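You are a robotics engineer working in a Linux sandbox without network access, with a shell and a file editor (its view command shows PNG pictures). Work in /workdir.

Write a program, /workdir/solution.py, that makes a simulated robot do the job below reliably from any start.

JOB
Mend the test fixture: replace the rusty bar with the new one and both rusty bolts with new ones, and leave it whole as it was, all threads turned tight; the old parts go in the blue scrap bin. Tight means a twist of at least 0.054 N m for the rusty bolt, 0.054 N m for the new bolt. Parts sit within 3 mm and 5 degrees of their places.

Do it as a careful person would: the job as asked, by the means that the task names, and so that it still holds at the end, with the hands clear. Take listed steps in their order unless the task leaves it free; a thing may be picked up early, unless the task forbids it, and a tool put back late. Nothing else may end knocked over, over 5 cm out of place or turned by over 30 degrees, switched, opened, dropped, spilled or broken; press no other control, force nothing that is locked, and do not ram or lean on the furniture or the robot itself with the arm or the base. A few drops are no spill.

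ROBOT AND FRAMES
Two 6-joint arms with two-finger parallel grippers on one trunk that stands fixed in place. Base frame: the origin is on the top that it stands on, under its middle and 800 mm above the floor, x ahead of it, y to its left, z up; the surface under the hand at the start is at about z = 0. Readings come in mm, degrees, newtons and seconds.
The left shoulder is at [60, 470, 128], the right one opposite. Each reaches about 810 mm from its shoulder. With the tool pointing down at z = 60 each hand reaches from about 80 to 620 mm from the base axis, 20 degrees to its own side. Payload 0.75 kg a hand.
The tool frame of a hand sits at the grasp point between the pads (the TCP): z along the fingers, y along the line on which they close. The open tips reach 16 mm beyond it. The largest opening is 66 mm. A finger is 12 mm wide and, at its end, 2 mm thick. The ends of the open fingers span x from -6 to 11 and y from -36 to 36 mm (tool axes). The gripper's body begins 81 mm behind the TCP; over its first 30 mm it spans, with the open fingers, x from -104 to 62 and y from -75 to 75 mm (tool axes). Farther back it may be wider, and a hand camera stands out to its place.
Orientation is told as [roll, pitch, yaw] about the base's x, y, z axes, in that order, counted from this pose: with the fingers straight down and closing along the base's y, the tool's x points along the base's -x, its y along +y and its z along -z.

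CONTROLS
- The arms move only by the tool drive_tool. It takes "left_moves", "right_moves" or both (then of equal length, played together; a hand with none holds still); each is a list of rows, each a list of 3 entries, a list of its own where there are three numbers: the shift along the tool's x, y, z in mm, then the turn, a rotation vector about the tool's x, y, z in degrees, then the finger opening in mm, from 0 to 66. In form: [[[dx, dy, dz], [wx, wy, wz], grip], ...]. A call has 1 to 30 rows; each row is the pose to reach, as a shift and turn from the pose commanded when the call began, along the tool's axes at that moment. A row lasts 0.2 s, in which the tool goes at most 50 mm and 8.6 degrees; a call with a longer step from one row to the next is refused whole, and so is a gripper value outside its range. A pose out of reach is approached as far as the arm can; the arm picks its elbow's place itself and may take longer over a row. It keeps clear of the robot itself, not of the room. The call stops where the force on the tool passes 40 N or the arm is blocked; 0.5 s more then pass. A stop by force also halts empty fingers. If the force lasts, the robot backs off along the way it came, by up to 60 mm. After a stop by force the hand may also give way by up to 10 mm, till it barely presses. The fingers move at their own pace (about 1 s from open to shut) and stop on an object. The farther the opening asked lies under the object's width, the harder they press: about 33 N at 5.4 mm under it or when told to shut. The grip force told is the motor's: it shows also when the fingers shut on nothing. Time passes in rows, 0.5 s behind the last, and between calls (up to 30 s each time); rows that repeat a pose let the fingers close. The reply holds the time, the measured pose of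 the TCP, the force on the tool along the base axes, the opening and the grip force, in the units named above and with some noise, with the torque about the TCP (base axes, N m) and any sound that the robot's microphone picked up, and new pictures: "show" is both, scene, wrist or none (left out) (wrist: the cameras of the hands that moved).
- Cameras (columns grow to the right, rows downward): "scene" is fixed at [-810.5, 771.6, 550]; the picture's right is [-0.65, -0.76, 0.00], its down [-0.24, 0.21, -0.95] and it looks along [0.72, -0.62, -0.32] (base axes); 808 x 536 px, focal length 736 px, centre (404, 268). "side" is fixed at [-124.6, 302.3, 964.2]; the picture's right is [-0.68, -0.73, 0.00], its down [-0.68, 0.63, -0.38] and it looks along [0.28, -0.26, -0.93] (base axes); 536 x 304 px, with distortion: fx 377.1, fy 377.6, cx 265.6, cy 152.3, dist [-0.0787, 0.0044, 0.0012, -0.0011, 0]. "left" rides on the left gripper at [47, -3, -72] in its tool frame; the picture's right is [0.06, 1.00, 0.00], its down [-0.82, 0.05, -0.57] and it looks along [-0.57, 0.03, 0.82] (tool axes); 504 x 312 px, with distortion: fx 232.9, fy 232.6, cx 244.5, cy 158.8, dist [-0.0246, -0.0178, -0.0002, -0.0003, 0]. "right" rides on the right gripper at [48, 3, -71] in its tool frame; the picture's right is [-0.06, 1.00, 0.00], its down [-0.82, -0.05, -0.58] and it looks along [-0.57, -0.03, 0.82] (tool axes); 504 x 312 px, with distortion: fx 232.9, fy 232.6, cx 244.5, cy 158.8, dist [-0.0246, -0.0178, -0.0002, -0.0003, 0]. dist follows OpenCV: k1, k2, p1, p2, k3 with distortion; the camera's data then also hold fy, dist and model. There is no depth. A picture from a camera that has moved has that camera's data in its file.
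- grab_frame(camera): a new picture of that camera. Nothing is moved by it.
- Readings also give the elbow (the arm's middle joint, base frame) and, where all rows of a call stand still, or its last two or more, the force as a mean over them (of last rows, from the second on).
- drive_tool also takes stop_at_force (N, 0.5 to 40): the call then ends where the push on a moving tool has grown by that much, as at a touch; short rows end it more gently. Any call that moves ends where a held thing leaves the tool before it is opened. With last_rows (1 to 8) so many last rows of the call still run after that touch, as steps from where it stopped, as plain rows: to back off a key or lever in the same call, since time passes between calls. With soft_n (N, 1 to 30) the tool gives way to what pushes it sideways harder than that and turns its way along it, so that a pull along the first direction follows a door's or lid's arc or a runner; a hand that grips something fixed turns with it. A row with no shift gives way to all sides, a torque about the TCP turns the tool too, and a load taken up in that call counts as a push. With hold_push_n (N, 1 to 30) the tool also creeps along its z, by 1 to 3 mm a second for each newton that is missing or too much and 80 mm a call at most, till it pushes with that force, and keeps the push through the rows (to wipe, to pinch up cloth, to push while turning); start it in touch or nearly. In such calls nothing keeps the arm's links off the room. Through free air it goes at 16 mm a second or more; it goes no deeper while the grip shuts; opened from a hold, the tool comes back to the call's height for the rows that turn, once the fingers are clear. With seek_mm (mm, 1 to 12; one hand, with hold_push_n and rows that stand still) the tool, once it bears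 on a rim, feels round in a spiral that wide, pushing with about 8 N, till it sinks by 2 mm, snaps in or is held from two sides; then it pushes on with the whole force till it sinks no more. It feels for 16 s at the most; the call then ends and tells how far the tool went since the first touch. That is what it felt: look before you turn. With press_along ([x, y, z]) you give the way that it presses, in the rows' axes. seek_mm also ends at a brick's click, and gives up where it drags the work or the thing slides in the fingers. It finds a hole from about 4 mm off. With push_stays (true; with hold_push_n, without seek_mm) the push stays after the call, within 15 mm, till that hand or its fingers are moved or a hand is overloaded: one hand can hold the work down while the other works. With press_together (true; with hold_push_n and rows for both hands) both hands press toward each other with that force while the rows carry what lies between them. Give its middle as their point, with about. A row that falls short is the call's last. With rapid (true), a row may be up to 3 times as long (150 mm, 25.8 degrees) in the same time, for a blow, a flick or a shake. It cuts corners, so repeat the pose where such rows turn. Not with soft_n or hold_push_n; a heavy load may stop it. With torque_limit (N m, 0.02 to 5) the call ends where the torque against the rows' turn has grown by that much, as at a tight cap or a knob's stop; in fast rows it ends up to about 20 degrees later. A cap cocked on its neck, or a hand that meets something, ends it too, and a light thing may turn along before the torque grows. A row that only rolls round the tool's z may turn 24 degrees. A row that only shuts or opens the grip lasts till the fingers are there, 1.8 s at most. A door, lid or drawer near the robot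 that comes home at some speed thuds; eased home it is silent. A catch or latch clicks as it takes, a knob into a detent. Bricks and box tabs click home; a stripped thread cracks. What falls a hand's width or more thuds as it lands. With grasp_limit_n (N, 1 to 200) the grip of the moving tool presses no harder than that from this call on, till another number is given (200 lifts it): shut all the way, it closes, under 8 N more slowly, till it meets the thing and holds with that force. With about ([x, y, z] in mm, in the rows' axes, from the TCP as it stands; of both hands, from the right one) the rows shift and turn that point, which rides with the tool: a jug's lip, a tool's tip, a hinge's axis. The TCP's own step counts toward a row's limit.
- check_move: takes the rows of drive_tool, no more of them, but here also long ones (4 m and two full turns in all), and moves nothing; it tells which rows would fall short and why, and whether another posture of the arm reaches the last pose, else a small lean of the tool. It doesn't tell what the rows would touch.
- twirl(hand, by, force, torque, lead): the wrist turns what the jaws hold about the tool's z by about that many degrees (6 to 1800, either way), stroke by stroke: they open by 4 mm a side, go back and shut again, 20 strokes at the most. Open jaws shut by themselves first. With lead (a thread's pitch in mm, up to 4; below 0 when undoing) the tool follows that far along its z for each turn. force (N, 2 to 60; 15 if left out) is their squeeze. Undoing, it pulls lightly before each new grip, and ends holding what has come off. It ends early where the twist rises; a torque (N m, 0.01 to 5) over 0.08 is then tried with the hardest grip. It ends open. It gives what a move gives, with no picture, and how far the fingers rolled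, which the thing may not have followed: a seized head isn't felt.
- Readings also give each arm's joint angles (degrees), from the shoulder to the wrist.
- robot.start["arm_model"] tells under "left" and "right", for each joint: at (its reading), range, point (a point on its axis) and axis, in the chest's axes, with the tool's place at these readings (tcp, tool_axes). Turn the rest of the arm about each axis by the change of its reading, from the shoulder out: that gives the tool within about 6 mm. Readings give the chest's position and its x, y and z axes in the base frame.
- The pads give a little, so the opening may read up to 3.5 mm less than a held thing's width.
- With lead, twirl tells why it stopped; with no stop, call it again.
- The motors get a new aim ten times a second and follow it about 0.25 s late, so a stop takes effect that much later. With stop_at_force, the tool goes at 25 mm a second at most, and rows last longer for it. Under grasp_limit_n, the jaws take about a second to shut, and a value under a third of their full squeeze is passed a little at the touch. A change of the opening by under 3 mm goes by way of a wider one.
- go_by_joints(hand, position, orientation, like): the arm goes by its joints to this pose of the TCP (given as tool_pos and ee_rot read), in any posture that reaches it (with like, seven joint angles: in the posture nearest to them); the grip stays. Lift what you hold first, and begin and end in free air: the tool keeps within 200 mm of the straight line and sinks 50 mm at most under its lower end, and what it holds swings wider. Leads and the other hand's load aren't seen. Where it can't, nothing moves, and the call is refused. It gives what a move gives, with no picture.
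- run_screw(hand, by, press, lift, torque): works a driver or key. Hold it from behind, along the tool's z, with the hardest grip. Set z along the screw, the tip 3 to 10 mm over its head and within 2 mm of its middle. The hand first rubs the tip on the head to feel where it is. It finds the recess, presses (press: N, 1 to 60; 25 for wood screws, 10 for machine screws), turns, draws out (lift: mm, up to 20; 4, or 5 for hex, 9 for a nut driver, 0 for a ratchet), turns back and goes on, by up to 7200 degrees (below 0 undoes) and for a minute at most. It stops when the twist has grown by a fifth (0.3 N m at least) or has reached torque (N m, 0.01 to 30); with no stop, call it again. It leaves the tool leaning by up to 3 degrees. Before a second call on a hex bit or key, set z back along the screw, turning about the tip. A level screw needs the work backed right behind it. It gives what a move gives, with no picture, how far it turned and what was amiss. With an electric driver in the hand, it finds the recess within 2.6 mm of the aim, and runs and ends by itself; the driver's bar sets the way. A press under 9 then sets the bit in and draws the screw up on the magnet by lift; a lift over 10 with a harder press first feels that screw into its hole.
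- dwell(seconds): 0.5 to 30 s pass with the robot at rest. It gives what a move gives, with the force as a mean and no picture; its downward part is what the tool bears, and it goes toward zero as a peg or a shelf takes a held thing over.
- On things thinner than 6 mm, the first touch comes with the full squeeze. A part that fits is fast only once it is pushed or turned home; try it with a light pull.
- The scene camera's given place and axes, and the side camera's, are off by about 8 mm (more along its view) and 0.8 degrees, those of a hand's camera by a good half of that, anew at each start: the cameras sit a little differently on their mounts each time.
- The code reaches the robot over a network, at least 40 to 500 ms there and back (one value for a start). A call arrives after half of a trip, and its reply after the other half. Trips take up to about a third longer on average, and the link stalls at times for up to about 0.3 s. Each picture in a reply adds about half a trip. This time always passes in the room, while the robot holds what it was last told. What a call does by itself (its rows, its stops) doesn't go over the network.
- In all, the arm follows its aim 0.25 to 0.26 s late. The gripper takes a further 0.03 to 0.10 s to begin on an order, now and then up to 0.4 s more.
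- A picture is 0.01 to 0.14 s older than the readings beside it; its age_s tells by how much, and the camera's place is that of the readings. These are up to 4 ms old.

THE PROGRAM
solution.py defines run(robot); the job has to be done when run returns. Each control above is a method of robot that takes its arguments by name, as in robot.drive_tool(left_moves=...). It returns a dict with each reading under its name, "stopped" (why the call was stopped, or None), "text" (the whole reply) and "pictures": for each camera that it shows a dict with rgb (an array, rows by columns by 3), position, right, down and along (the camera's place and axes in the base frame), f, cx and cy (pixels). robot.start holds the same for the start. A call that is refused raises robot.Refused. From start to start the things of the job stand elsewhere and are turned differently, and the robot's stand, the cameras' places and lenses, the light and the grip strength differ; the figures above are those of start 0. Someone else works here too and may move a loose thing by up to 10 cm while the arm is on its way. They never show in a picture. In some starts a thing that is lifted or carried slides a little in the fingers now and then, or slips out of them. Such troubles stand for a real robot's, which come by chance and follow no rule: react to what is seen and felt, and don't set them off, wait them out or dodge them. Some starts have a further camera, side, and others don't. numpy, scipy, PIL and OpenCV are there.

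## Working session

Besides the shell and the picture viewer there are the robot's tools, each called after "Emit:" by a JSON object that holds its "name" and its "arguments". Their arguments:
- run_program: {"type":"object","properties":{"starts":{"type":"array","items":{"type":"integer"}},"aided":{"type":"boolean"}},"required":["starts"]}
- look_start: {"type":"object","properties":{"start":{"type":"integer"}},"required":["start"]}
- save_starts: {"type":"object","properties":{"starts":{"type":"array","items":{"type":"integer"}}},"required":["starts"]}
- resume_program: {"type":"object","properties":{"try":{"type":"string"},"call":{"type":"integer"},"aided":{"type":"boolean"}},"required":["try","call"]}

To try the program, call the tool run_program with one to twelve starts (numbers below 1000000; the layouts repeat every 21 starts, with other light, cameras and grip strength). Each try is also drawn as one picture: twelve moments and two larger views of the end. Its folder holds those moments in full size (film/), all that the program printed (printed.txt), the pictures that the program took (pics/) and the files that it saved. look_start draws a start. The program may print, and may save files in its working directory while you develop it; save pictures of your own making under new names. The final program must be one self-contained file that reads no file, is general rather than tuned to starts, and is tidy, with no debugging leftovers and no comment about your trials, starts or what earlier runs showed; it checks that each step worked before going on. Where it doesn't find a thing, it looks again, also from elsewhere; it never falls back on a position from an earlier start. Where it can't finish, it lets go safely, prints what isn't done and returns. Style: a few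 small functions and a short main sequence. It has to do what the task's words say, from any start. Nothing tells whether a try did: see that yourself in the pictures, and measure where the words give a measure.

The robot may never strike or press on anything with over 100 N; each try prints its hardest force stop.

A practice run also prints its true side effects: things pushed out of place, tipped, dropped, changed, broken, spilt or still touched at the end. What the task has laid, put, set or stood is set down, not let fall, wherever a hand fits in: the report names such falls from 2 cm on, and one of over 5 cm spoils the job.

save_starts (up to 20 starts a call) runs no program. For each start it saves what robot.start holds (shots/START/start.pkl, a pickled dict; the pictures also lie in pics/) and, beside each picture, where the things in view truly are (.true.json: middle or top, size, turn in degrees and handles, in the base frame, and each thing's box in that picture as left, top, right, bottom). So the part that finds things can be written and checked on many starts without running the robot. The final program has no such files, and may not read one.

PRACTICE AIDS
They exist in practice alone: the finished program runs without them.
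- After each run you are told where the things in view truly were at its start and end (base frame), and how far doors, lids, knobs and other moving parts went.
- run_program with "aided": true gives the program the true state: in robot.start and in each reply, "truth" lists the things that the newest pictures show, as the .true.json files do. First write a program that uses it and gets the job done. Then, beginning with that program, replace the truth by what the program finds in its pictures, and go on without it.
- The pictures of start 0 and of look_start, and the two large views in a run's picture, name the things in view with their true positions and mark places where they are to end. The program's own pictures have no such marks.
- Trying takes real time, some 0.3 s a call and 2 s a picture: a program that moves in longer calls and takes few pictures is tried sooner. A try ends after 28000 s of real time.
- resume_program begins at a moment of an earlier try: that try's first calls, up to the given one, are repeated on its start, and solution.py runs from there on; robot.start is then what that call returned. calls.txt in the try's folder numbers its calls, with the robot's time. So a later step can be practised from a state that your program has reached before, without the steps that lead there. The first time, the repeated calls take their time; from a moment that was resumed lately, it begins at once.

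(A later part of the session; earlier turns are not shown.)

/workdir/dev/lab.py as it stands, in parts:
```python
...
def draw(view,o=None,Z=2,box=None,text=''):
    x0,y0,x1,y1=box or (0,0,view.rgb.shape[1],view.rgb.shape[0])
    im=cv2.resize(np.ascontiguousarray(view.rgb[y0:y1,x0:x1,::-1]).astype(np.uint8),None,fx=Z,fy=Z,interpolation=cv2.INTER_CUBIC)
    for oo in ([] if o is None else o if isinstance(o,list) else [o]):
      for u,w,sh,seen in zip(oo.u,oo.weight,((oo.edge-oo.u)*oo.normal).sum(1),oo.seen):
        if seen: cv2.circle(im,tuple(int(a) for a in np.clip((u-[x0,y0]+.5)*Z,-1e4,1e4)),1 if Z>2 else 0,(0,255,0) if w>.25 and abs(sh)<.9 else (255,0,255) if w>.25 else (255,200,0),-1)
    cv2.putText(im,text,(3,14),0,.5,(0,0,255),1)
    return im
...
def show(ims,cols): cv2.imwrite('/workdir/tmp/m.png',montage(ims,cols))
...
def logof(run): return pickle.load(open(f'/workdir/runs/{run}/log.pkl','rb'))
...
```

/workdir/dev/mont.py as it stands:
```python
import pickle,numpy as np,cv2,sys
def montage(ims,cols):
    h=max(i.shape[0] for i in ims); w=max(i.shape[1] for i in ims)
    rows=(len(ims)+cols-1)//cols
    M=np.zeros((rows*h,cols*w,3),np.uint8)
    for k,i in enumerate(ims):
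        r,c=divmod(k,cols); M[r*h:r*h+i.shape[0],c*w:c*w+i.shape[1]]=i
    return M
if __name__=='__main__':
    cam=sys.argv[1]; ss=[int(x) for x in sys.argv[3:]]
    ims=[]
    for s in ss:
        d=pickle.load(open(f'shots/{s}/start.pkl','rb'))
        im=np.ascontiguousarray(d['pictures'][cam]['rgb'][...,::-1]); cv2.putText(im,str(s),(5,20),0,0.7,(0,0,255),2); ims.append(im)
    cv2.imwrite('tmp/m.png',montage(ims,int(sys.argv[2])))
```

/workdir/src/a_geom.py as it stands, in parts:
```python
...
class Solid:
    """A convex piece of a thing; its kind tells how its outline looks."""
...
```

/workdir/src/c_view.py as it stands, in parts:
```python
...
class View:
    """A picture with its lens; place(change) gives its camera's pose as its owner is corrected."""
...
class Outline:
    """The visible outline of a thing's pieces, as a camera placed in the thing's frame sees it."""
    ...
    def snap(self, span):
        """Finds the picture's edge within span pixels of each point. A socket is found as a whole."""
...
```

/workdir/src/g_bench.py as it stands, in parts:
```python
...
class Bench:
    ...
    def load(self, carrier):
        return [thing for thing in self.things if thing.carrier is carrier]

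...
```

```bash
cd /workdir && cat dev/harness.py dev/lab.py dev/mk.py dev/t16.py; ls runs | tail -30; ls runs/016_start17
```

```text
import pickle,traceback,io,builtins,time
np.set_printoptions(suppress=True,linewidth=170,precision=2)
OUT=io.StringIO(); LOG=[]; TAG=[]; FITS=[]; LAST={}
def note(*a): builtins.print(f"{LAST.get('t',0):6.1f} {len(LOG):4d}",*a,file=OUT); open('out.txt','w').write(OUT.getvalue())
def print(*a): note('PRINT',*a); builtins.print(f"{LAST.get('t',0):.0f}s call {len(LOG)} {'/'.join(TAG)}",*a)
class Spy:
    def __init__(s,robot):
        s.r=robot; s.start=robot.start; s.Refused=robot.Refused; LAST.update(robot.start)
    def __getattr__(s,name):
        def f(**k):
            o=getattr(s.r,name)(**k); LOG.append((name,'/'.join(TAG),k,o)); LAST.update(o)
            odd=[l[:150] for l in o['text'].split('\n') if any(w in l for w in('sound','hear','crack','stopped','short','thud'))]
            if odd: note('  !',TAG[-1:] ,odd)
            return o
        return f
def things(name,o=None): return [(t['centre'],t.get('yaw'),t.get('tilt')) for t in (o or LAST).get('truth',[]) if t['name'].endswith(name) and 'centre' in t]
def traced(f,loud=True):
    @functools.wraps(f)
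    def g(*a,**k):
        TAG.append(f.__name__)
        if loud: note('>',f.__name__,*[getattr(x,'name',getattr(x,'side',x)) for x in a[1:] if isinstance(x,(Body,Arm,int,float,str))])
        try: r=f(*a,**k)
        finally: TAG.pop()
        if loud and isinstance(r,(bool,np.bool_,str)): note('<',f.__name__,r)
        return r
    return g
def where(thing,o=None):
    tr=sorted(things(thing.name,o),key=lambda t:norm(np.subtract(t[0],thing.place[:3,3])))
    s=f'at {thing.place[:3,3].round(1)} {heading(thing.place[:3,0]):.0f} {angle_between(thing.place[:3,2],UP):.1f}'
    if thing.carrier: s+=f' rel {thing.pose[:3,3].round(1)} {rotvec(thing.pose).round(1) if isinstance(thing.carrier,Body) else round(heading(-thing.pose[[2,0],2]),1)}'
    return s+''.join(f' T{t}' for t in tr[:1])
_fit=Belief.fit
def fit(self,thing,view,solids,among,shifts):
    r=_fit(self,thing,view,solids,among,shifts); A=view.owner; adopt=r.adopt
    rec=dict(name=thing.name,pic=getattr(view,'index',None),tag='/'.join(TAG),share=r.share,n=r.length,surprise=r.surprise,solids=[(s.points,s.kind) for s in solids],among=[(s.points,s.kind) for s in among],before=thing.camera(view),after=r.camera,clear=np.packbits(view.clear),white=A.white,side=A.side,adopted=False); FITS.append(rec); k=len(FITS)-1
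    def ad():
        b=thing.camera(view); adopt(); rec['adopted']=True
        if 'find_fixture' not in TAG: note(f'    fit{k} {thing.name} {r.share:.2f}/{r.length}/{r.surprise:.1f} d',gap(inv(thing.camera(view)),inv(b))[:3].round(1),where(thing,view.reply))
    if (r.share<=.5 or r.surprise>=5) and 'find_fixture' not in TAG: note(f'    poor{k} {thing.name} {r.share:.2f}/{r.length}/{r.surprise:.1f}')
    r.adopt=ad; return r
Belief.fit=fit
_look=Arm.look
def look(self):
    v=_look(self); v.q=self.q; v.index=len(LOG)-1; v.reply=LOG[-1][3]; return v
Arm.look=look
def say(A,tag='',target=None):
    note('   ',tag,A.place[:3,3].round(1) if target is None else gap(A.place,target).round(1),'F',A.force.round(1),'Tz',A.torque[2],'op',A.opening)
_go=Arm.go
def go(self,target,*a,**k):
    r=_go(self,target,*a,**k); e=gap(self.place,target)
    if not k.get('learn',True) or norm(e[:3])>4: say(self,'go',target)
    return r
Arm.go=go
_settle=Arm.settle
def settle(self,target,*a,**k):
    n=len(LOG); r=_settle(self,target,*a,**k); note('    settle',len(LOG)-n,gap(self.place,target).round(1)); return r
Arm.settle=settle
_loc=locate
def locate(bench,thing,views,placed):
    _loc(bench,thing,views,placed); note('    located',thing.name,where(thing,{'truth':[t for v in views for t in v.reply.get('truth',[])]}))
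_ff=find_fixture
def find_fixture(bench,views):
    k=len(FITS); _ff(bench,views); note('    fixture',*[f"{f['share']:.2f}{'*'*f['adopted']}" for f in FITS[k:]],where(bench.fixture),views[0].owner.offsets.round(1))
_pg=plan_grasp
def plan_grasp(bench,thing,places,arms):
    arm,g=_pg(bench,thing,places,arms); T=thing.place@g; note('    plan',arm.side,round(heading(-T[:3,0])),round(angle_between(-T[:3,2],UP))); return arm,g
_st=stroke
def stroke(bench,arm,bolt,sense):
    n=len(LOG); r=_st(bench,arm,bolt,sense); ops=[l[3][arm.side+'_opening'] for l in LOG[n:]]
    note('    stroke',len(LOG)-n,gap(arm.place,over_head(bench,bolt,0))[:3].round(1),ops[-2:],arm.force.round(0),arm.torque[2]); return r
for _n in 'survey pick scrap unscrew screw fit_bar lay_bar insert find_hole wrench inspect comes_out tighten set_down withdraw view_head take'.split(): globals()[_n]=traced(globals()[_n])
for _n in 'stroke find_fixture view_bin'.split(): globals()[_n]=traced(globals()[_n],False)
main=run
def run(robot):
    t0=time.process_time()
    try: main(Spy(robot))
    except Exception: traceback.print_exc(file=OUT); builtins.print('CRASH',traceback.format_exc()[-400:])
    finally: note('cpu',round(time.process_time()-t0)); pickle.dump((robot.start,LOG),open('log.pkl','wb')); pickle.dump(FITS,open('fits.pkl','wb'))
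import sys,pickle,json,glob,time,os
sys.path.insert(0,'/workdir/dev')
from mont import montage
for _f in sorted(glob.glob('/workdir/src/*.py')): exec(compile(open(_f).read(),_f,'exec'))
np.set_printoptions(suppress=True,linewidth=170,precision=2)
_g,_N,_V=pickle.load(open('/workdir/tmp/finger.pkl','rb'))
def tool(x,y,z,yaw,pitch=0): return pose((x,y,z),rot((0,0,yaw))@rot((0,pitch,0))@DOWN_POSE)
def shot(n): return pickle.load(open(f'/workdir/shots/{n}/start.pkl','rb'))
class Fake:
    def __init__(s,start): s.start=start; s.pic=None
    def grab_frame(s,camera): return {'pictures':{camera:s.pic}}
def arms(n):
    B=Belief(); rb=Fake(shot(n)); A={h:Arm(rb,h,B) for h in('left','right')}
    for h in A: A[h].mount=nudge(_N[h],_V[(n,h)])
    return B,A
def views(run,A):
    st,L=pickle.load(open(f'/workdir/runs/{run}/log.pkl','rb')); last=st; out=[]
    for name,tag,k,o in L:
        if 'right_tool_pos' in o: last=o
        for h in A:
            if h in (o.get('pictures') or {}):
                A[h].read(last); A[h].robot.pic=o['pictures'][h]; v=A[h].look(); v.tag=tag; v.side=h; v.truth=o.get('truth'); v.q=A[h].q; v.opening=A[h].opening; out.append(v)
    return out
def tpose(v): return v.owner.fk(v.q+v.owner.offsets)[0]
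def draw(view,o=None,Z=2,box=None,text=''):
    x0,y0,x1,y1=box or (0,0,view.rgb.shape[1],view.rgb.shape[0])
    im=cv2.resize(np.ascontiguousarray(view.rgb[y0:y1,x0:x1,::-1]).astype(np.uint8),None,fx=Z,fy=Z,interpolation=cv2.INTER_CUBIC)
    for oo in ([] if o is None else o if isinstance(o,list) else [o]):
      for u,w,sh,seen in zip(oo.u,oo.weight,((oo.edge-oo.u)*oo.normal).sum(1),oo.seen):
        if seen: cv2.circle(im,tuple(int(a) for a in np.clip((u-[x0,y0]+.5)*Z,-1e4,1e4)),1 if Z>2 else 0,(0,255,0) if w>.25 and abs(sh)<.9 else (255,0,255) if w>.25 else (255,200,0),-1)
    cv2.putText(im,text,(3,14),0,.5,(0,0,255),1)
    return im
def outline(thing,v,among=()): return Outline(thing.solids,v,inv(thing.pose)@v.camera,among=among).snap(2)
def coarse(thing,v,R=9,among=()):
    cam=lambda x,C=v.camera:inv(nudge(thing.pose,x))@C
    o=Outline(thing.solids,v,cam(np.zeros(6)),among=among)
    xs=[np.r_[a,b,0,0,0,c] for a in np.arange(-R,R+.1,1.5) for b in np.arange(-R,R+.1,1.5) for c in ((-3,0,3) if R>9 else (0,))]
    return xs[o.match(np.stack([v.pixels(o.X,cam(x)) for x in xs],1)).argmax()]
def show(ims,cols): cv2.imwrite('/workdir/tmp/m.png',montage(ims,cols))
def truth(s,name):
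    out={}
    for f in glob.glob(f'/workdir/shots/{s%21}/pics/*.true.json')+glob.glob(f'/workdir/shots/{s%21+21}/pics/*.true.json'):
        for t in json.load(open(f))['things']:
            if t['name']==name and 'centre' in t: out[tuple(np.round(np.array(t['centre'])/8))]=t
    L=[]
    for t in out.values():
        if all(norm(np.subtract(t['centre'],u['centre']))>8 for u in L): L.append(t)
    return L
def plot(series,title='',size=(760,230),ylim=None):
    W,H=size; im=np.full((H,W,3),255,np.uint8); X=np.concatenate([np.asarray(s[0],float) for s in series]); Y=np.concatenate([np.asarray(s[1],float) for s in series])
    x0,x1=X.min(),X.max()+1e-9; y0,y1=ylim or (Y.min(),Y.max()+1e-9)
    px=lambda x:int(40+(x-x0)/(x1-x0)*(W-50)); py=lambda y:int(H-18-(np.clip(y,y0,y1)-y0)/(y1-y0)*(H-28))
    def ticks(a,b):
        s=10**np.floor(np.log10((b-a)/4)); s*=[1,2,5,10][np.searchsorted([1.5,3.5,7.5],(b-a)/4/s)]; return np.arange(np.ceil(a/s)*s,b,s)
    for y in ticks(y0,y1): cv2.line(im,(40,py(y)),(W,py(y)),(215,)*3); cv2.putText(im,f'{y:.3g}' if abs(y)>1e-9 else '0',(0,py(y)+4),0,.35,(0,0,0))
    for x in ticks(x0,x1): cv2.line(im,(px(x),0),(px(x),H-18),(215,)*3); cv2.putText(im,f'{x:.3g}' if abs(x)>1e-9 else '0',(px(x)-8,H-4),0,.35,(0,0,0))
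    for x,y,c,r in series:
        for a,b in zip(x,y): cv2.circle(im,(px(a),py(b)),r,c,-1)
    cv2.putText(im,title,(45,12),0,.45,(0,0,0)); return im
RUNS=lambda pat='01[45]':sorted((os.path.basename(d) for d in glob.glob(f'/workdir/runs/{pat}_start*')),key=lambda r:int(r.split('start')[1]))
def logof(run): return pickle.load(open(f'/workdir/runs/{run}/log.pkl','rb'))
def alltruth(run):
    st,L=logof(run); T={}
    for o in [st]+[l[3] for l in L]:
        for t in o.get('truth',[]):
            if 'centre' in t and all(norm(np.subtract(t['centre'],u['centre']))>5 for u in T.get(t['name'],[])): T.setdefault(t['name'],[]).append(t)
    return T
NOMINAL,MOUNTV=_N,_V
def load_views(run,B=None,tags=None):
    """bench-less replay: calibrated arms and all views of a run"""
    st,L=logof(run); st={**st,'pictures':st.get('pictures')}; b=Bench(Fake(st)); V=[]; last=st; prev={}
    for i,(name,tag,k,o) in enumerate(L):
        if 'right_tool_pos' in o: last=o
        for A in(b.left,b.right):
            if A.side in (o.get('pictures') or {}):
                A.read(last); A.robot.pic=o['pictures'][A.side]; v=A.look(); v.tag=tag; v.q=A.q; v.opening=A.opening; v.index=i; v.truth=o.get('truth'); V.append(v)
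    for A in(b.left,b.right):
        A.calibrate([v for v in V if v.owner is A and v.tag.split('/')[-1]=='survey'][:5])
    for v in V: v.hide(fingers(v.opening),v.owner.mount)
    return b,V
FIXLAY=[('dark',50,FIXTURE[1:2]),('rust',70,bar_shape('rust')[:1])]
def tie(b,V):
    b.fixture=b.bar=None; out=[]
    for A in(b.left,b.right):
        own=[v for v in V if v.owner is A and v.tag=='survey'][:5][::-1]
        (s,P),v=max(((by_colour([v],FIXLAY,np.arange(-90,90,6))[0],v) for v in own[:2]),key=lambda x:x[0][0]); out.append(f'[{s:.2f}]')
        if b.fixture is None:
            b.fixture=b.add('test fixture',FIXTURE,P,[30,30,.02,.02,.02,8]); b.bar=b.add('rusty bar',bar_shape('rust'),SEAT,0); b.bar.carrier=b.fixture
            for h in HOLES: b.add('rusty bolt',[post(9.3,-HEAD,HEAD,'rust')],flat(0,h,79.5,0),0).carrier=b.fixture
        for w in [v]+[w for w in own if w is not v]:
            g=P if w is v else None
            if g is not None: g=flat(*P[:3,3],heading(b.fixture.pose[:3,0])+wrap(heading(P[:3,0])-heading(b.fixture.pose[:3,0]),180))
            f=b.fit(b.fixture,w,12 if w is v else 6,g,(-6,-3,0,3,6) if w is v else (0,)); out.append(f'{f.share:.2f}/{f.length}/{f.surprise:.1f}')
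            if f.share>.35: f.adopt()
    return out
def parts(b,thing):
    own=[thing]+[o for o in b.things if o.carrier is thing and 'bar' in o.name]
    near=[o for o in b.things if o not in own and norm(gap(o.place,thing.place)[:3])<220]
    return [[p for o in g for p in o.pieces(thing.place)] for g in(own,near)]
def crop(b,v,thing,Z=4,R=(50,75),text='',centre=(0,0,30)):
    cam=thing.camera(v); solids,among=parts(b,thing)
    c=v.pixels(np.array([centre],float),cam)[0].round().astype(int); x0=int(np.clip(c[0]-R[0],0,504-2*R[0])); y0=int(np.clip(c[1]-R[1],0,312-2*R[1]))
    return draw(v,Outline(solids,v,cam,among).snap(2),Z,(x0,y0,x0+2*R[0],y0+2*R[1]),text)
def tied(run):
    f=f'/workdir/tmp/tied_{run}.pkl'
    if not os.path.exists(f):
        b,V=load_views(run); tie(b,V)
        pickle.dump(([(A.mount,A.white,A.offsets) for A in(b.left,b.right)],b.fixture.pose,b.belief.cov[np.ix_(*[np.r_[b.left.slot,b.right.slot,b.fixture.slot]]*2)]),open(f,'wb'))
    S,P,cov=pickle.load(open(f,'rb')); cal=Arm.calibrate; Arm.calibrate=lambda A,views:[setattr(A,k,x) for k,x in zip(('mount','white','offsets'),S[A.side=='right'])]
    b,V=load_views(run); Arm.calibrate=cal
    b.fixture=b.add('test fixture',FIXTURE,P,0); b.belief.cov[:]=cov; b.bar=b.add('rusty bar',bar_shape('rust'),SEAT,0); b.bar.carrier=b.fixture
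    for h in HOLES: b.add('rusty bolt',[post(9.3,-HEAD,HEAD,'rust')],flat(0,h,79.5,0),0).carrier=b.fixture
    return b,V
def survey_views(V): return [v for v in V if v.tag=='survey']
def mosaic(views,z,hidden=()):
    im=np.dstack([from_above(views,z,lambda v,lay:lay(v.rgb[...,k]/v.owner.white[k]*190),hidden) for k in(2,1,0)])
    return np.ascontiguousarray(np.clip(im,0,255).astype(np.uint8))
def cell(p): return tuple(int(round(a)) for a in (np.array(p[:2])-CELLS[0,0])/CELL)
import sys,glob
files=sorted(glob.glob('/workdir/src/*.py'))+([] if sys.argv[1:]==['final'] else ['/workdir/dev/harness.py']+sys.argv[1:])
s='\n\n'.join(open(f).read() for f in files)
if sys.argv[1:]!=['final']: s=s.replace('surprise=norm(z))','surprise=norm(z), camera=camera(z))')
open('/workdir/solution.py','w').write(s)
from lab import *
run=sys.argv[1]; st,L=pickle.load(open(f'/workdir/runs/{run}/log.pkl','rb'))
P=[(i,tag,h,o['pictures'][h]) for i,(name,tag,k,o) in enumerate(L) for h in('left','right') if h in (o.get('pictures') or {})]
if len(sys.argv)<4: print([(i,t,h[0]) for i,t,h,p in P]); sys.exit()
ims=[]
for i,t,h,p in P:
    if str(i) in sys.argv[3].split(','):
        im=np.ascontiguousarray(p['rgb'][...,::-1]); cv2.putText(im,f'{i} {t} {h[0]}',(5,305),0,0.5,(0,0,255),1); ims.append(im)
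show(ims,int(sys.argv[2]))
005_start13
005_start2
005_start3
005_start4
005_start6
006_start0
007_start0
008_start0
009_start0
010_start0
011_start0
012_start0
013_start0
014_start1
014_start2
014_start3
014_start4
015_start10
015_start11
015_start12
015_start13
015_start5
015_start6
015_start7
015_start8
015_start9
016_start14
016_start15
016_start16
016_start17
calls.txt
film
film.png
fits.pkl
log.pkl
out.txt
pics
printed.txt
solution.py
```

```bash
cd /workdir && wc runs/016_start17/out.txt; awk 'NR>=100' runs/016_start17/out.txt | grep -n "Trouble" | head -20; grep -n "Trouble" runs/016_start17/out.txt
```

```text
  425  6501 35698 runs/016_start17/out.txt
84: 570.7  288 PRINT Trouble: the fixture is not where it was.
100: 620.5  307 PRINT Trouble: the fixture is not where it was.
116: 669.4  326 PRINT Trouble: the fixture is not where it was.
132: 719.4  345 PRINT Trouble: the fixture is not where it was.
157: 797.4  377 PRINT Trouble: the new bolt is not where it was seen.
169: 864.7  405 PRINT Trouble: the new bolt is not where it was seen.
242:1117.6  525 PRINT Trouble: the new bolt is not seen in its hole.
253:1171.2  552 PRINT Trouble: the fixture is not where it was.
183: 570.7  288 PRINT Trouble: the fixture is not where it was.
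199: 620.5  307 PRINT Trouble: the fixture is not where it was.
215: 669.4  326 PRINT Trouble: the fixture is not where it was.
231: 719.4  345 PRINT Trouble: the fixture is not where it was.
256: 797.4  377 PRINT Trouble: the new bolt is not where it was seen.
268: 864.7  405 PRINT Trouble: the new bolt is not where it was seen.
341:1117.6  525 PRINT Trouble: the new bolt is not seen in its hole.
352:1171.2  552 PRINT Trouble: the fixture is not where it was.
```

```bash
cd /workdir && sed -n '1,14p;140,290p' runs/016_start17/out.txt | cut -c1-190
```

```text
   0.0    0 > survey
  16.5   11     fixture 0.55 0.77 0.79* 0.31 0.79 0.77* 0.69* 0.58* 0.57* at [151.5 -64.9   0. ] 2 0.0 T([120.0, -70.0, 27.0], -90.0, 0) [-3.  -0.7 -0.1  2.8 -2.4 -1.4]
  40.7   22     fixture 0.81 0.31 0.83* 0.33 0.85 0.80* 0.58* 0.68* 0.63* at [127.2 -70.6   0. ] -1 0.0 T([120.0, -70.0, 27.0], -90.0, 0) [-0.5 -0.8  0.6 -0.8 -0.6  1. ]
  40.7   22     located scrap bin at [ 102.5 -242.5   -2. ] -100 0.0 T([98.0, -241.0, 38.0], -103.0, 0)
  40.7   22     located new bar at [230. 143.  13.] 140 0.0 T([220.0, 142.0, 13.0], 52.0, 0)
  40.7   22     located new bolt at [ 96.5 236.   39.5] 7 0.0 T([86.0, 234.0, 20.0], 40.0, 0)
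  40.7   22     located new bolt at [158.   48.5  35.5] 15 0.0 T([148.0, 47.0, 20.0], 45.0, 0)
  40.7   22 > scrap rusty bolt
  40.7   22 > unscrew rusty bolt
  40.7   22 > inspect right
  73.0   24     fit20 test fixture 0.87/141/1.1 d [ 0.7  0.1 -0.1] at [126.8 -70.7   0. ] -0 0.0 T([120.0, -70.0, 27.0], -90.0, 0)
  73.0   24     fit21 rusty bar 0.78/76/0.3 d [ 0.3 -0.2 -0.1] at [126.4 -70.9  63. ] -1 0.0 rel [-0.3 -0.2 63. ] [-0.   0.  -0.1] T([120.0, -70.0, 63.0], -90.0, 0)
  73.0   24 > view_head right rusty bolt
  75.2   26     fit22 test fixture 0.74/198/1.9 d [ 0.8  0.1 -0.7] at [126.3 -71.1   0. ] -1 0.0 T([120.0, -70.0, 27.0], -90.0, 0)
 487.0  232     fit50 test fixture 0.63/117/0.7 d [-0.4  0.1  0.1] at [125.6 -71.9  -0. ] -0 0.0 T([119.0, -71.0, 27.0], -89.0, 0)
 492.2  235     settle 3 [-0.2 -0.5 -0.7  0.4  0.  -0. ]
 494.2  236     go [ 0.7 -2.5  5.7 -1.  -0.1  0.2] F [ 1.  -3.9  5.7] Tz 0.03 op 15.9
 495.8  237     go [ 0.5 -1.  -1.5 -0.1 -0.1 -0.1] F [ 0.7 -3.9 -0.4] Tz -0.03 op 15.9
 497.3  239     fit51 new bolt 0.63/32/2.0 d [ 0.   0.2 -0.3] at [ 124.7 -100.7  119.2] -30 1.7 rel [ 1.9  0.2 11.2] 27.9 T([118.0, -95.0, 104.0], 1.0, 2)
 497.3  239     fit52 test fixture 0.60/116/0.3 d [-0.   0.   0.1] at [125.6 -71.9  -0. ] -0 0.0 T([119.0, -71.0, 27.0], -89.0, 0)
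 501.0  241     settle 2 [-0.3  0.  -0.6 -0.1  0.   0.2]
 502.9  242     go [ 0.8 -1.4  6.2 -0.8 -0.1 -0. ] F [ 0.9 -2.4  3.7] Tz -0.03 op 15.9
 504.5  243     go [-0.4  2.3 -0.4  0.2 -0.  -0.1] F [-0.2  3.  -2.4] Tz 0.01 op 15.9
 506.1  245     fit53 new bolt 0.70/32/1.8 d [-0.   0.3 -0.8] at [124.7 -98.7 123.2] -30 0.7 rel [ 2.1  0.2 10.4] 28.4 T([119.0, -95.0, 108.0], 0.0, 2)
 506.1  245     fit54 test fixture 0.61/116/0.7 d [-0.2 -0.8 -0.4] at [125.7 -72.   -0. ] -0 0.0 T([119.0, -71.0, 27.0], -89.0, 0)
 512.9  249     settle 4 [ 0.1  0.2 -1.4 -0.1  0.1  0.1]
 515.1  250     go [ 1.2 -1.8  6.7 -1.1 -0.2  0. ] F [ 1.5 -8.9  6. ] Tz -0.01 op 15.9
 516.6  251     go [ 0.1  1.6 -0.8  0.2 -0.1 -0. ] F [-0.2  5.  -2.7] Tz -0.01 op 15.9
 518.1  253     fit55 new bolt 0.67/33/1.1 d [-0.   0.1 -0. ] at [ 124.7 -100.   120.3] -30 1.0 rel [ 2.   0.2 10.3] 29.2 T([118.0, -94.0, 105.0], 0.0, 6)
 518.1  253     fit56 test fixture 0.62/119/0.8 d [-0.1  0.4  0.6] at [125.7 -71.7  -0. ] -0 0.0 T([119.0, -71.0, 27.0], -89.0, 0)
 520.2  254     settle 1 [ 0.  -0.3 -1.8  0.1  0.   0.1]
 522.2  255     go [ 0.2 -3.   6.5 -1.1 -0.3 -0.1] F [ 1.1 -0.6  3.4] Tz 0.03 op 15.9
 523.7  256     go [ 0.6 -1.7 -0.6 -0.2 -0.   0.1] F [ 0.9 -7.1  1.5] Tz -0.04 op 15.9
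 525.2  258     fit57 new bolt 0.66/33/0.8 d [-0.   0.  -0.1] at [124.4 -99.9 120.1] -30 0.7 rel [ 2.   0.1 10.3] 29.8 T([118.0, -93.0, 106.0], 0.0, 8)
 525.2  258     fit58 test fixture 0.59/113/0.5 d [0.  0.1 0.1] at [125.7 -71.5  -0. ] -0 0.0 T([119.0, -71.0, 27.0], -89.0, 0)
 532.1  262     settle 4 [-0.1  1.4 -2.   0.2  0.1 -0. ]
 534.1  263     go [ 0.7 -0.9  5.9 -0.7 -0.1  0.1] F [ 1.3 -5.8  5.1] Tz -0.02 op 15.9
 535.8  264     go [-0.1  0.6  3.6 -0.2  0.   0.2] F [-0.5  2.4 -1.7] Tz -0.03 op 15.9
 537.3  266     fit59 new bolt 0.80/33/1.6 d [-0.  -0.2  0.2] at [ 122.6 -101.2  123.3] -30 1.3 rel [ 2.   0.1 10.6] 28.6 T([116.0, -94.0, 109.0], 0.0, 9)
 537.3  266     fit60 test fixture 0.53/114/0.4 d [0.4 0.1 0.1] at [125.8 -71.6  -0. ] -0 0.0 T([119.0, -71.0, 27.0], -89.0, 0)
 544.3  270     settle 4 [ 0.7 -1.9  2.6 -0.1  0.1  0. ]
 546.4  271     go [ 1.3 -3.1  4.8 -0.9 -0.2 -0. ] F [ 0.2 -2.2  1.3] Tz 0.04 op 15.9
 548.0  272     go [-0.3 -0.3 -0.6  0.   0.1 -0.1] F [ 0.2 -0.1 -1. ] Tz 0.01 op 15.9
 549.6  274     fit61 new bolt 0.53/31/2.0 d [ 0.1 -0.2 -0.8] at [125.7 -98.8 120.8] -30 0.8 rel [ 2.7  0.2 10. ] 29.1 T([120.0, -91.0, 107.0], 0.0, 15)
 549.6  274     fit62 test fixture 0.59/119/0.5 d [0. 0. 0.] at [125.7 -71.8  -0. ] -0 0.0 T([119.0, -71.0, 27.0], -89.0, 0)
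 556.3  278     settle 4 [-0.7  0.3 -1.2 -0.   0.   0. ]
 558.4  279     go [ 0.5 -1.   5.2 -0.6 -0.1  0.1] F [ 0.4 -0.1 -0.1] Tz 0.04 op 15.9
 559.9  280     go [ 0.1 -0.3  0.3 -0.3 -0.  -0. ] F [ 0.6 -5.1 -0.1] Tz 0.04 op 15.9
 561.5  282     poor63 new bolt 0.48/33/1.2
 561.5  282     fit64 new bolt 0.66/32/1.4 d [-0.1  1.5 -1.8] at [ 124.3 -100.8  124.2] -29 11.5 rel [2.6 0.1 7.7] 41.0 T([119.0, -94.0, 109.0], 0.0, 14)
 561.5  282     fit65 test fixture 0.53/108/0.6 d [-0.5 -0.2  0.4] at [125.8 -71.8  -0. ] -0 0.0 T([119.0, -71.0, 27.0], -89.0, 0)
 565.7  284     settle 2 [-0.1 -0.  -0.1  0.1 -0.   0.1]
 567.6  285     go [ 2.6 -2.8  4.9 -0.7 -0.2  0.3] F [ 1.2 -5.1  0.7] Tz -0.05 op 15.9
 569.1  286     go [ 0.1 -1.2  1.8 -0.4 -0.1 -0. ] F [ 1.  -3.5 -0.1] Tz -0.03 op 15.9
 570.7  288     fit66 new bolt 0.76/35/2.1 d [ 0.1  0.  -0.5] at [ 123.3 -100.1  121.3] -28 1.0 rel [2.8 0.2 7.3] 41.9 T([117.0, -97.0, 105.0], 0.0, 3)
 570.7  288     poor67 test fixture 0.44/97/1.9
 570.7  288     poor68 test fixture 0.45/98/1.6
 570.7  288 PRINT Trouble: the fixture is not where it was.
 570.7  288 > withdraw
 573.8  289     go [ 0.1  0.5  3.1 -0.5  0.  -0.1] F [ 0.6 -3.6  1.4] Tz -0.03 op 15.9
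 574.7  290 > survey
 592.8  301     fixture 0.59* 0.30 0.57 0.28 0.48 0.59 0.59* 0.62* 0.68* at [127.6 -71.5   0. ] 0 0.1 T([119.0, -71.0, 27.0], -89.0, 0) [-0.9 -0.9  0.5 -0.8 -0.5  0.8]
 592.8  301     located scrap bin at [ 104. -244.   -2.] -100 0.0 T([98.0, -241.0, 38.0], -103.0, 0)
 592.8  301     located new bolt at [ 149.  -301.    45.5] 45 0.0 T([148.0, 47.0, 20.0], 45.0, 0)
 592.8  301 > insert new bolt -28
 592.8  302     fit78 new bolt 0.81/35/1.7 d [-0.  0.  1.] at [159.1 318.6 225.4] 70 43.3 rel [2.2 0.2 8.1] 43.5 T([136.0, 320.0, 213.0], 92.0, 44)
 617.0  305     fit79 new bolt 0.88/35/0.6 d [-0.   0.2  0.5] at [ 129.6 -100.7  146.9] -30 1.2 rel [1.8 0.2 8.3] 44.6 T([123.0, -97.0, 131.0], -2.0, 1)
 617.0  305     poor80 test fixture 0.46/41/1.1
 617.0  305     fit81 test fixture 0.53/39/2.1 d [-0.4 -2.4  4.3] at [130.3 -77.5   0. ] -1 0.2 T([119.0, -71.0, 27.0], -89.0, 0)
 617.0  305 > find_hole new bolt
 620.5  307     fit82 new bolt 0.82/35/0.6 d [0.  0.1 0.2] at [ 129.3 -105.1  120.6] -30 1.0 rel [1.7 0.2 8.4] 45.4 T([122.0, -100.0, 101.0], -1.0, 2)
 620.5  307     poor83 test fixture 0.43/88/4.2
 620.5  307     poor84 test fixture 0.40/88/2.3
 620.5  307 PRINT Trouble: the fixture is not where it was.
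 620.5  307 > withdraw
 623.9  308     go [-0.4  1.6  0.5  0.1 -0.1 -0.2] F [-0.7  3.7 -2.9] Tz 0.04 op 15.9
 624.8  309 > survey
 643.2  320     fixture 0.66 0.26 0.66* 0.30 0.66 0.67* 0.71* 0.70* 0.74* at [129.  -72.6   0.1] -0 0.7 T([119.0, -71.0, 27.0], -89.0, 0) [-0.9 -0.8  0.8 -0.8 -0.7  0.9]
 643.2  320     located scrap bin at [ 105.5 -242.5   -4. ] -107 0.0 T([98.0, -241.0, 38.0], -103.0, 0)
 643.2  320     located new bolt at [162.5  47.   35.5] -15 0.0 T([148.0, 47.0, 20.0], 45.0, 0)
 643.2  320 > insert new bolt -28
 643.2  321     fit94 new bolt 0.83/36/0.9 d [-0.   0.   0.5] at [160.  322.6 220.9] 71 45.8 rel [1.4 0.2 8.8] 46.0 T([136.0, 324.0, 210.0], 93.0, 44)
 666.0  324     fit95 new bolt 0.82/36/0.7 d [ 0.   0.1 -0.3] at [ 125.8 -100.3  149.3] -30 0.1 rel [1.5 0.2 8.6] 45.9 T([118.0, -95.0, 130.0], -2.0, 2)
 666.0  324     poor96 test fixture 0.46/42/1.6
 666.0  324     fit97 test fixture 0.54/42/1.2 d [0.8 1.6 5.4] at [130.4 -78.9   0.1] -1 0.7 T([119.0, -71.0, 27.0], -89.0, 0)
 666.0  324 > find_hole new bolt
 669.4  326     fit98 new bolt 0.79/33/0.6 d [-0. -0.  0.] at [ 128.2 -106.2  122.1] -30 0.6 rel [1.5 0.2 8.6] 46.5 T([121.0, -101.0, 103.0], -2.0, 2)
 669.4  326     poor99 test fixture 0.37/88/4.6
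 669.4  326     poor100 test fixture 0.45/86/3.5
 669.4  326 PRINT Trouble: the fixture is not where it was.
 669.4  326 > withdraw
 672.5  327     go [ 1.2 -0.1  0.1 -0.1 -0.2  0.2] F [ 1.  -2.  -0.7] Tz 0.02 op 15.9
 673.5  328 > survey
 691.9  339     fixture 0.68* 0.24 0.62 0.31 0.61* 0.68 0.66* 0.68* 0.66* at [126.2 -74.1   0.1] -0 1.2 T([119.0, -71.0, 27.0], -89.0, 0) [-1.1 -0.7  0.6 -0.4 -0.2  1.1]
 691.9  339     located scrap bin at [ 102.5 -242.5   -4. ] -107 0.0 T([98.0, -241.0, 38.0], -103.0, 0)
 691.9  339     located new bolt at [159.5  44.   35.5] 7 0.0 T([148.0, 47.0, 20.0], 45.0, 0)
 691.9  339 > insert new bolt -28
 691.9  340     fit110 new bolt 0.86/37/0.8 d [-0.  -0.   0.4] at [159.7 318.3 221.6] 71 46.1 rel [1.3 0.2 8.9] 46.4 T([134.0, 323.0, 211.0], 93.0, 44)
 715.9  343     fit111 new bolt 0.90/37/0.6 d [ 0.   0.1 -0.2] at [ 126.6 -102.3  150.2] -30 0.2 rel [1.3 0.2 8.7] 46.5 T([119.0, -96.0, 131.0], -2.0, 2)
 715.9  343     poor112 test fixture 0.49/34/1.6
 715.9  343     fit113 test fixture 0.52/33/1.1 d [2.2 2.4 4. ] at [129.1 -77.2   0.1] 1 1.2 T([119.0, -71.0, 27.0], -89.0, 0)
 715.9  343 > find_hole new bolt
 719.4  345     fit114 new bolt 0.87/36/0.7 d [ 0.  -0.1 -0.1] at [ 130.5 -103.7  122.7] -30 0.5 rel [1.4 0.2 8.7] 46.0 T([123.0, -98.0, 105.0], -1.0, 3)
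 719.4  345     poor115 test fixture 0.41/89/3.0
 719.4  345     poor116 test fixture 0.46/94/1.2
 719.4  345 PRINT Trouble: the fixture is not where it was.
 719.4  345 > withdraw
 722.7  346     go [ 1.  -0.2  0.2 -0.  -0.1  0.3] F [-0.6  1.8 -2.8] Tz 0.05 op 15.9
 723.7  347 > survey
 742.3  358     fixture 0.63* 0.28 0.53 0.27 0.43 0.62 0.63* 0.64* 0.71* at [127.6 -72.9   0.1] 1 1.4 T([119.0, -71.0, 27.0], -89.0, 0) [-1.2 -1.   0.6 -0.7 -0.4  0.8]
 742.3  358     located scrap bin at [ 104.  -242.5   -2. ] -107 0.0 T([98.0, -241.0, 38.0], -103.0, 0)
 742.3  358     located new bolt at [165.5  75.5   8.6] -0 96.0 T([148.0, 47.0, 20.0], 45.0, 0)
 742.3  358 > insert new bolt -28
 742.3  359     fit126 new bolt 0.86/37/0.5 d [-0.  -0.1  0.1] at [156.9 318.7 221.1] 71 46.3 rel [1.4 0.2 8.8] 46.1 T([131.0, 322.0, 212.0], 93.0, 45)
 767.0  362     fit127 new bolt 0.90/37/0.8 d [ 0.   0.  -0.4] at [129.8 -99.7 148.7] -30 0.4 rel [1.7 0.3 8.5] 45.7 T([122.0, -94.0, 131.0], -1.0, 2)
 767.0  362     fit128 test fixture 0.54/35/2.5 d [-1.   1.5  3.1] at [127.2 -73.1   0.1] 1 1.4 T([119.0, -71.0, 27.0], -89.0, 0)
 767.0  362 > find_hole new bolt
 769.6  364     fit129 new bolt 0.89/37/0.3 d [ 0. -0.  0.] at [ 130.7 -101.1  123.6] -30 0.4 rel [1.6 0.3 8.5] 45.7 T([126.0, -98.0, 107.0], 0.0, 3)
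 769.6  364     poor130 test fixture 0.46/90/3.3
 769.6  364     fit131 test fixture 0.50/95/1.6 d [-1.5 -1.1  2.7] at [126.2 -74.8   0.1] -1 1.6 T([119.0, -71.0, 27.0], -89.0, 0)
 774.1  366     settle 2 [ 0.6  0.  -0.   0.  -0.2 -0.1]
 776.2  367     go [-1.6 -1.2 -2.2  0.2 -0.1 -0.5] F [ 1.  -3.3 -0.4] Tz -0.1 op 15.9
 778.5  368     go [-2.2 -1.3  2.1 -0.3 -0.1 -0.4] F [-1.3 -1.3  0. ] Tz 0.01 op 15.9
 781.3  370     go [-0.7  1.2 -2.5  0.2 -0.  -0.1] F [ 0.2  4.5 -0.6] Tz 0.07 op 28.9
 781.3  370 > insert new bolt 28
 781.3  370 > pick new bolt
 781.3  370     plan right 0 12
 794.9  375     fit132 new bolt 0.53/54/2.0 d [-1.  -2.5  1.1] at [164.6  75.1   8.3] -136 82.2 T([148.0, 47.0, 20.0], 45.0, 0)
 794.9  375     plan right -1 2
 797.4  377     poor133 new bolt 0.42/51/2.8
 797.4  377 PRINT Trouble: the new bolt is not where it was seen.
 797.4  377 > withdraw
 803.4  380     go [ 4.8  1.  -4.7 -0.6  0.  -0.5] F [ 2.5 12.8  2.7] Tz -0.02 op 55.5
 803.4  380 > survey
 821.4  391     fixture 0.77* 0.65 0.74 0.29 0.73* 0.73 0.71* 0.67* 0.67* at [123.3 -73.2   0.1] -0 1.8 T([119.0, -71.0, 27.0], -89.0, 0) [ 0.3 -0.8  0.2  2.2 -3.1 -1.6]
 843.5  402     fixture 0.79 0.27 0.88* 0.30 0.88 0.79* 0.51* 0.66* 0.58* at [128.8 -73.3  -0.1] -0 1.6 T([119.0, -71.0, 27.0], -89.0, 0) [-0.9 -1.6  1.5 -0.9 -1.   1. ]
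 843.5  402     located scrap bin at [ 105.5 -242.5   -4. ] -107 0.0 T([98.0, -241.0, 38.0], -103.0, 0)
 843.5  402     located new bolt at [  57.5 -194.5   33.5] -22 0.0 T([119.0, -99.0, 70.0], -13.0, 0)
 843.5  402 > insert new bolt 28
 843.5  402 > pick new bolt
 843.5  402     plan right 158 25
 864.7  405     poor152 new bolt 0.00/0/0.0
 864.7  405 PRINT Trouble: the new bolt is not where it was seen.
 864.7  405 > withdraw
 869.1  408     go [-0.2  0.8 -0.4 -0.   0.  -0.2] F [ 1.7  4.3 -0.2] Tz 0.0 op 66.1
 869.1  408 > survey
 889.1  419     fixture 0.74 0.75 0.80* 0.30 0.78 0.71* 0.65* 0.54* 0.69* at [126.2 -72.9  -0.2] 0 1.6 T([119.0, -71.0, 27.0], -89.0, 0) [-0.1 -0.6  0.1  2.3 -3.1 -1.5]
 911.4  430     fixture 0.78 0.32 0.86* 0.30 0.86 0.77* 0.77* 0.66* 0.55* at [124.2 -74.2  -0.2] 0 1.6 T([119.0, -71.0, 27.0], -89.0, 0) [-0.8 -1.3  1.2 -0.4 -0.7  1.1]
 911.4  430     located scrap bin at [  99.5 -242.5   -2. ] -107 0.0 T([98.0, -241.0, 38.0], -103.0, 0)
 911.4  430     located new bolt at [158.   45.5  35.5] 7 0.0 T([149.0, 47.0, 20.0], 47.0, 0)
 911.4  430 > insert new bolt 28
 911.4  430 > pick new bolt
 911.4  430     plan left -53 25
 939.5  434     fit171 new bolt 0.74/42/1.7 d [-2.4  2.2  0.7] at [157.1  43.6  36.1] 17 0.2 T([149.0, 47.0, 20.0], 47.0, 0)
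 939.5  434     plan left -104 25
 947.0  438     fit172 new bolt 0.73/44/2.0 d [-2.2  1.9 -2.4] at [155.3  45.7  36.9] 14 0.2 T([149.0, 47.0, 20.0], 47.0, 0)
 955.4  443     settle 4 [-0.2  0.3 -0.6  0.1  0.2  0.3]
 955.4  443 > take left new bolt 35
 959.1  445     go [-0.   0.7 -0.7  0.   0.1 -0.1] F [-1.5  1.6 -0.9] Tz 0.0 op 15.9
 959.1  446     fit173 new bolt 0.80/33/0.8 d [ 0.1 -0.7  0.4] at [154.6  46.2  70.6] 14 0.9 rel [ 3.9  0.1 11.4] 24.2 T([148.0, 48.0, 55.0], 44.0, 0)
 963.8  449     fit174 new bolt 0.77/29/1.6 d [-0.  -0.1  0.8] at [123.5 -45.1 148.9] 30 1.3 rel [ 3.4  0.1 12.1] 25.3 T([117.0, -43.0, 134.0], 60.0, 2)
 963.8  449     fit175 test fixture 0.77/176/1.4 d [-0.1 -2.6 -2.4] at [124.2 -74.1  -0.3] 0 1.6 T([119.0, -71.0, 27.0], -89.0, 0)
 963.8  449 > find_hole new bolt
 966.2  451     fit176 new bolt 0.87/28/0.7 d [-0.  -0.2  0.2] at [125.9 -45.7 118.6] 30 0.5 rel [ 3.5  0.1 12.3] 25.5 T([120.0, -42.0, 102.0], 60.0, 1)
 966.2  451     fit177 test fixture 0.76/156/1.2 d [0.1 0.1 0.7] at [124.1 -74.3  -0.3] 0 1.6 T([119.0, -71.0, 27.0], -89.0, 0)
```

```bash
cd /workdir && cat > dev/fv.py <<'EOF'
"""fv.py RUN COLS Z k,k,... [b] : overlays of fits (b: also the guess before)"""
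from lab import *
def fitview(run,L,F,k):
    r=F[k]; o=L[r['pic']][3]; own=SimpleNamespace(white=r['white'])
    v=View(o['pictures'][r['side']],own,lambda c:np.eye(4)); v.clear=np.unpackbits(r['clear']).reshape(v.clear.shape)
    return r,v,[Solid(*s) for s in r['solids']],[Solid(*s) for s in r['among']]
def fitimg(run,L,F,k,Z=3,which='after',R=(84,70)):
    r,v,S,A=fitview(run,L,F,k); o=Outline(S,v,r[which],A).snap(2)
    u=o.u[o.seen] if o.seen.any() else np.array([[252,156.]]); c=((u.min(0)+u.max(0))/2).round().astype(int)
    x0=int(np.clip(c[0]-R[0],0,504-2*R[0])); y0=int(np.clip(c[1]-R[1],0,312-2*R[1]))
    return draw(v,o,Z,(x0,y0,x0+2*R[0],y0+2*R[1]),f"{k} {r['name']} {r['share']:.2f} {r['side'][0]} pic{r['pic']} {which[0]}")
if __name__=='__main__':
    run=sys.argv[1]; st,L=logof(run); F=pickle.load(open(f'/workdir/runs/{run}/fits.pkl','rb')); Z=int(sys.argv[3])
    R=(252,156) if Z==1 else (126,100) if Z==2 else (84,70) if Z==3 else (252//Z,210//Z)
    show([fitimg(run,L,F,int(k),Z,w,R) for k in sys.argv[4].split(',') for w in (('before','after') if 'b' in sys.argv[5:] else ('after',))],int(sys.argv[2]))
EOF
cd dev && python fv.py 016_start17 3 2 50,52,60,67,80,83 && sed -n '96,140p' ../runs/016_start17/out.txt | cut -c1-190
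```

```text
 378.5  173     fit33 scrap bin 0.59/99/2.3 d [-3.7  2.5  0.4] at [  99.7 -243.1   -2. ] -104 0.4 T([98.0, -241.0, 38.0], -103.0, 0)
 378.5  173     fit34 rusty bar 0.73/101/0.9 d [-0.1 -1.1 -0.7] at [ 217.  -254.3  191.4] 0 0.6 rel [ 5.4 -0.  10.5] 0.1 T([216.0, -250.0, 194.0], -88.0, 0)
 378.5  173 > set_down rusty bar scrap bin
 387.4  176     go [ 1.3 -1.4  0.3 -0.2 -0.1 -0.1] F [ 1.2  1.5 -3.7] Tz 0.02 op 25.1
 389.4  177     go [-0.8 -0.7  0.1 -0.1  0.1  0.2] F [ 0.3  1.9 -4.9] Tz -0.01 op 25.1
 392.6  179     go [-0.1 -1.5  0.9  0.   0.   0. ] F [-1.1 -4.  -2.1] Tz 0.04 op 31.5
 394.5  181 > fit_bar new bar
 394.5  181 > pick new bar
 394.5  181     plan right 50 25
 403.8  185     fit35 new bar 0.89/127/1.5 d [-5.1 -5.4 -0.5] at [230.6 140.8  12.4] 141 1.2 T([220.0, 142.0, 13.0], 52.0, 0)
 403.8  185     plan right 50 26
 410.4  189     fit36 new bar 0.88/106/0.5 d [ 0.3  0.4 -0.8] at [230.1 140.5  12.8] 141 1.1 T([220.0, 142.0, 13.0], 52.0, 0)
 415.6  192     settle 2 [ 0.8  0.  -0.5 -0.2 -0.1 -0. ]
 415.6  192 > take right new bar 35
 419.0  194     go [-1.3 -2.7 -5.9 -0.9  0.2  0. ] F [-0.6 -0.3 -3. ] Tz -0.01 op 25.4
 419.0  194 > lay_bar new bar
 426.4  198     fit37 new bar 0.74/87/0.7 d [-0.2  0.2 -0.5] at [ 221.2 -115.1  140.3] 179 0.8 rel [ 4.4 -0.2  9.8] 25.4 T([215.0, -113.0, 140.0], 91.0, 2)
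 426.4  198     fit38 test fixture 0.83/124/2.4 d [0.6 1.1 4.6] at [125.  -72.5  -0. ] -1 0.0 T([119.0, -71.0, 27.0], -89.0, 0)
 432.5  202     fit39 new bar 0.72/85/0.7 d [-0.  -0.  -0.1] at [125.6 -73.9  87. ] 180 0.2 rel [ 4.5 -0.2  9.7] 25.6 T([118.0, -72.0, 85.0], 91.0, 1)
 439.4  206     settle 4 [-0.4 -0.2  0.8  0.1  0.   0.2]
 441.3  207     go [-0.   0.6  7.1  0.6  0.1 -0.2] F [ -1.2 -10.1   9.4] Tz 0.08 op 25.4
 445.5  209     go [-0.1  2.4  3.   0.5 -0.   0.1] F [-0.3  0.4 -1.2] Tz 0.0 op 37.6
 445.5  209 > inspect right
 449.6  212     fit40 test fixture 0.80/146/1.7 d [-1.9  0.  -2.5] at [125.2 -72.3  -0. ] -0 0.0 T([119.0, -71.0, 27.0], -89.0, 0)
 449.6  212     poor41 new bar 0.45/135/0.9
 449.6  212     fit41 new bar 0.45/135/0.9 d [0.8 0.9 0.6] at [124.5 -71.2  63. ] -1 0.0 rel [-0.7  1.1 63. ] [ 0.   0.  -0.2] T([118.0, -70.0, 65.0], 91.0, 10)
 449.6  212 > inspect left
 458.6  215     fit42 test fixture 0.78/171/2.2 d [ 0.6 -0.1 -3.6] at [125.5 -71.8  -0. ] -0 0.0 T([119.0, -71.0, 27.0], -89.0, 0)
 458.6  215     poor43 new bar 0.49/123/1.4
 458.6  215     fit43 new bar 0.49/123/1.4 d [-0.2  1.7  1.1] at [124.7 -72.7  63. ] -0 0.0 rel [-0.8 -0.9 63. ] [-0.   0.  -0.2] T([118.0, -70.0, 65.0], 91.0, 10)
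 458.6  215 > insert new bolt -28
 458.6  215 > pick new bolt
 458.6  215     plan left -53 25
 465.2  218     fit44 new bolt 0.75/43/2.5 d [-3.1 -0.7  4.8] at [ 97.  231.1  37.6] 7 0.2 T([86.0, 234.0, 20.0], 40.0, 0)
 465.2  218     plan left -53 25
 471.5  222     fit45 new bolt 0.82/43/1.6 d [ 0.1 -0.6  1.5] at [ 97.  229.8  36.8] 10 0.3 T([86.0, 234.0, 20.0], 40.0, 0)
 475.1  224     settle 1 [-0.7  0.9 -0.3  0.2  0.1 -0.3]
 475.1  224 > take left new bolt 35
 478.6  226     go [ 1.8 -0.5 -1.2 -0.2 -0.2  0.2] F [-0.1 -2.9 -0.5] Tz 0.01 op 15.9
 478.6  227     fit46 new bolt 0.72/32/0.9 d [-0.1  0.7  1.1] at [ 99.7 228.1  70.8] 10 0.7 rel [ 1.6 -0.  11.7] 24.8 T([88.0, 233.0, 54.0], 40.0, 1)
 484.6  230     fit47 new bolt 0.77/32/1.6 d [ 0.2 -0.1 -0.3] at [127.3 -99.3 150.7] -30 0.5 rel [ 1.8  0.1 11.6] 25.4 T([121.0, -95.0, 133.0], 0.0, 1)
 484.6  230     fit48 test fixture 0.59/115/1.6 d [-0.7  2.9 -1.5] at [125.8 -71.8  -0. ] -0 0.0 T([119.0, -71.0, 27.0], -89.0, 0)
 484.6  230 > find_hole new bolt
 487.0  232     fit49 new bolt 0.84/32/1.4 d [ 0.1  0.  -0.1] at [ 126.6 -100.4  123.1] -30 1.1 rel [ 1.9  0.2 11.5] 26.4 T([121.0, -96.0, 108.0], 0.0, 1)
 487.0  232     fit50 test fixture 0.63/117/0.7 d [-0.4  0.1  0.1] at [125.6 -71.9  -0. ] -0 0.0 T([119.0, -71.0, 27.0], -89.0, 0)
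```

View /workdir/tmp/m.png

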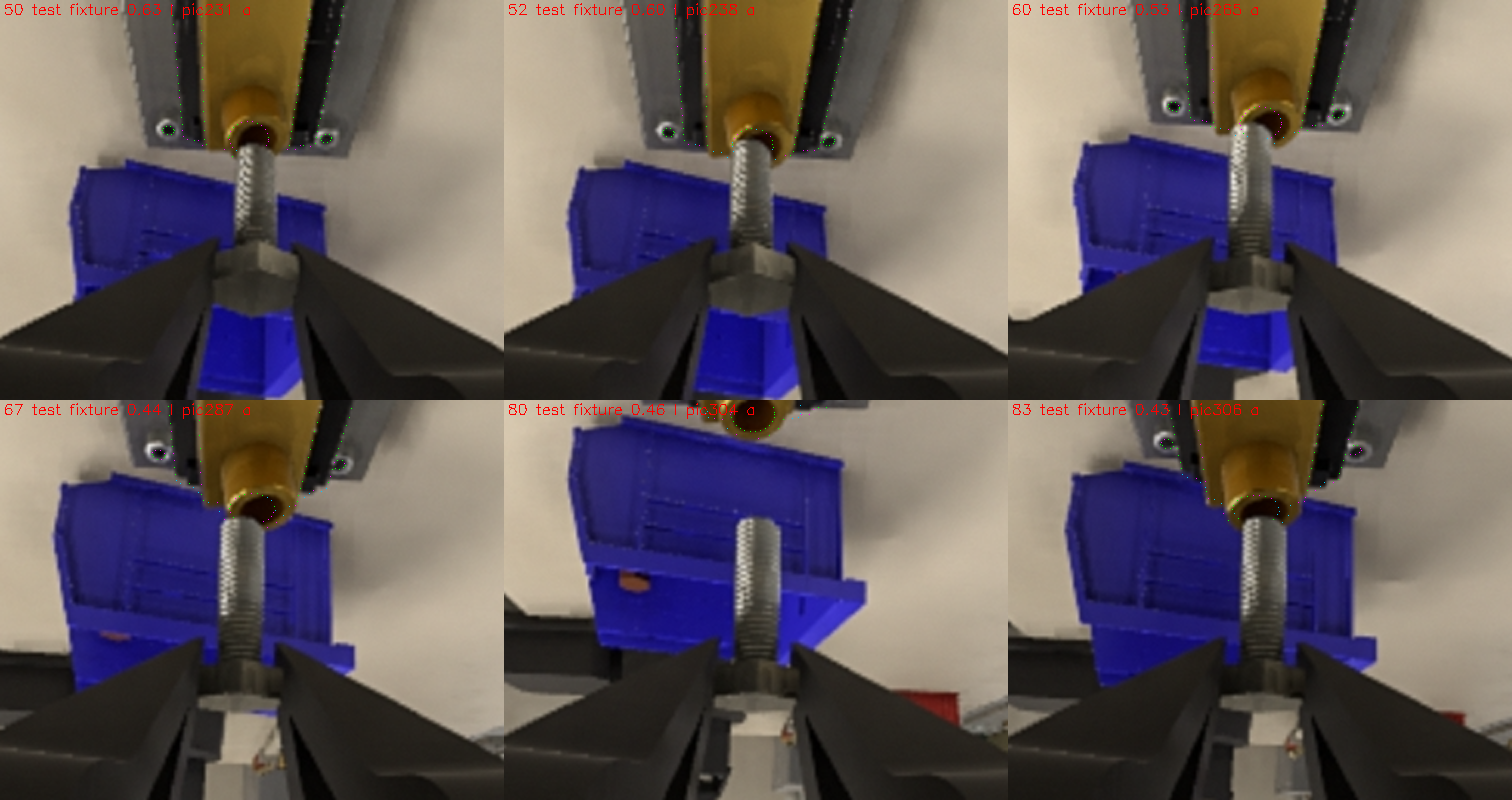

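```bash
cd /workdir/dev && python fv.py 016_start17 3 3 38,41,43,39,40,42
```

```text
(no output)
```

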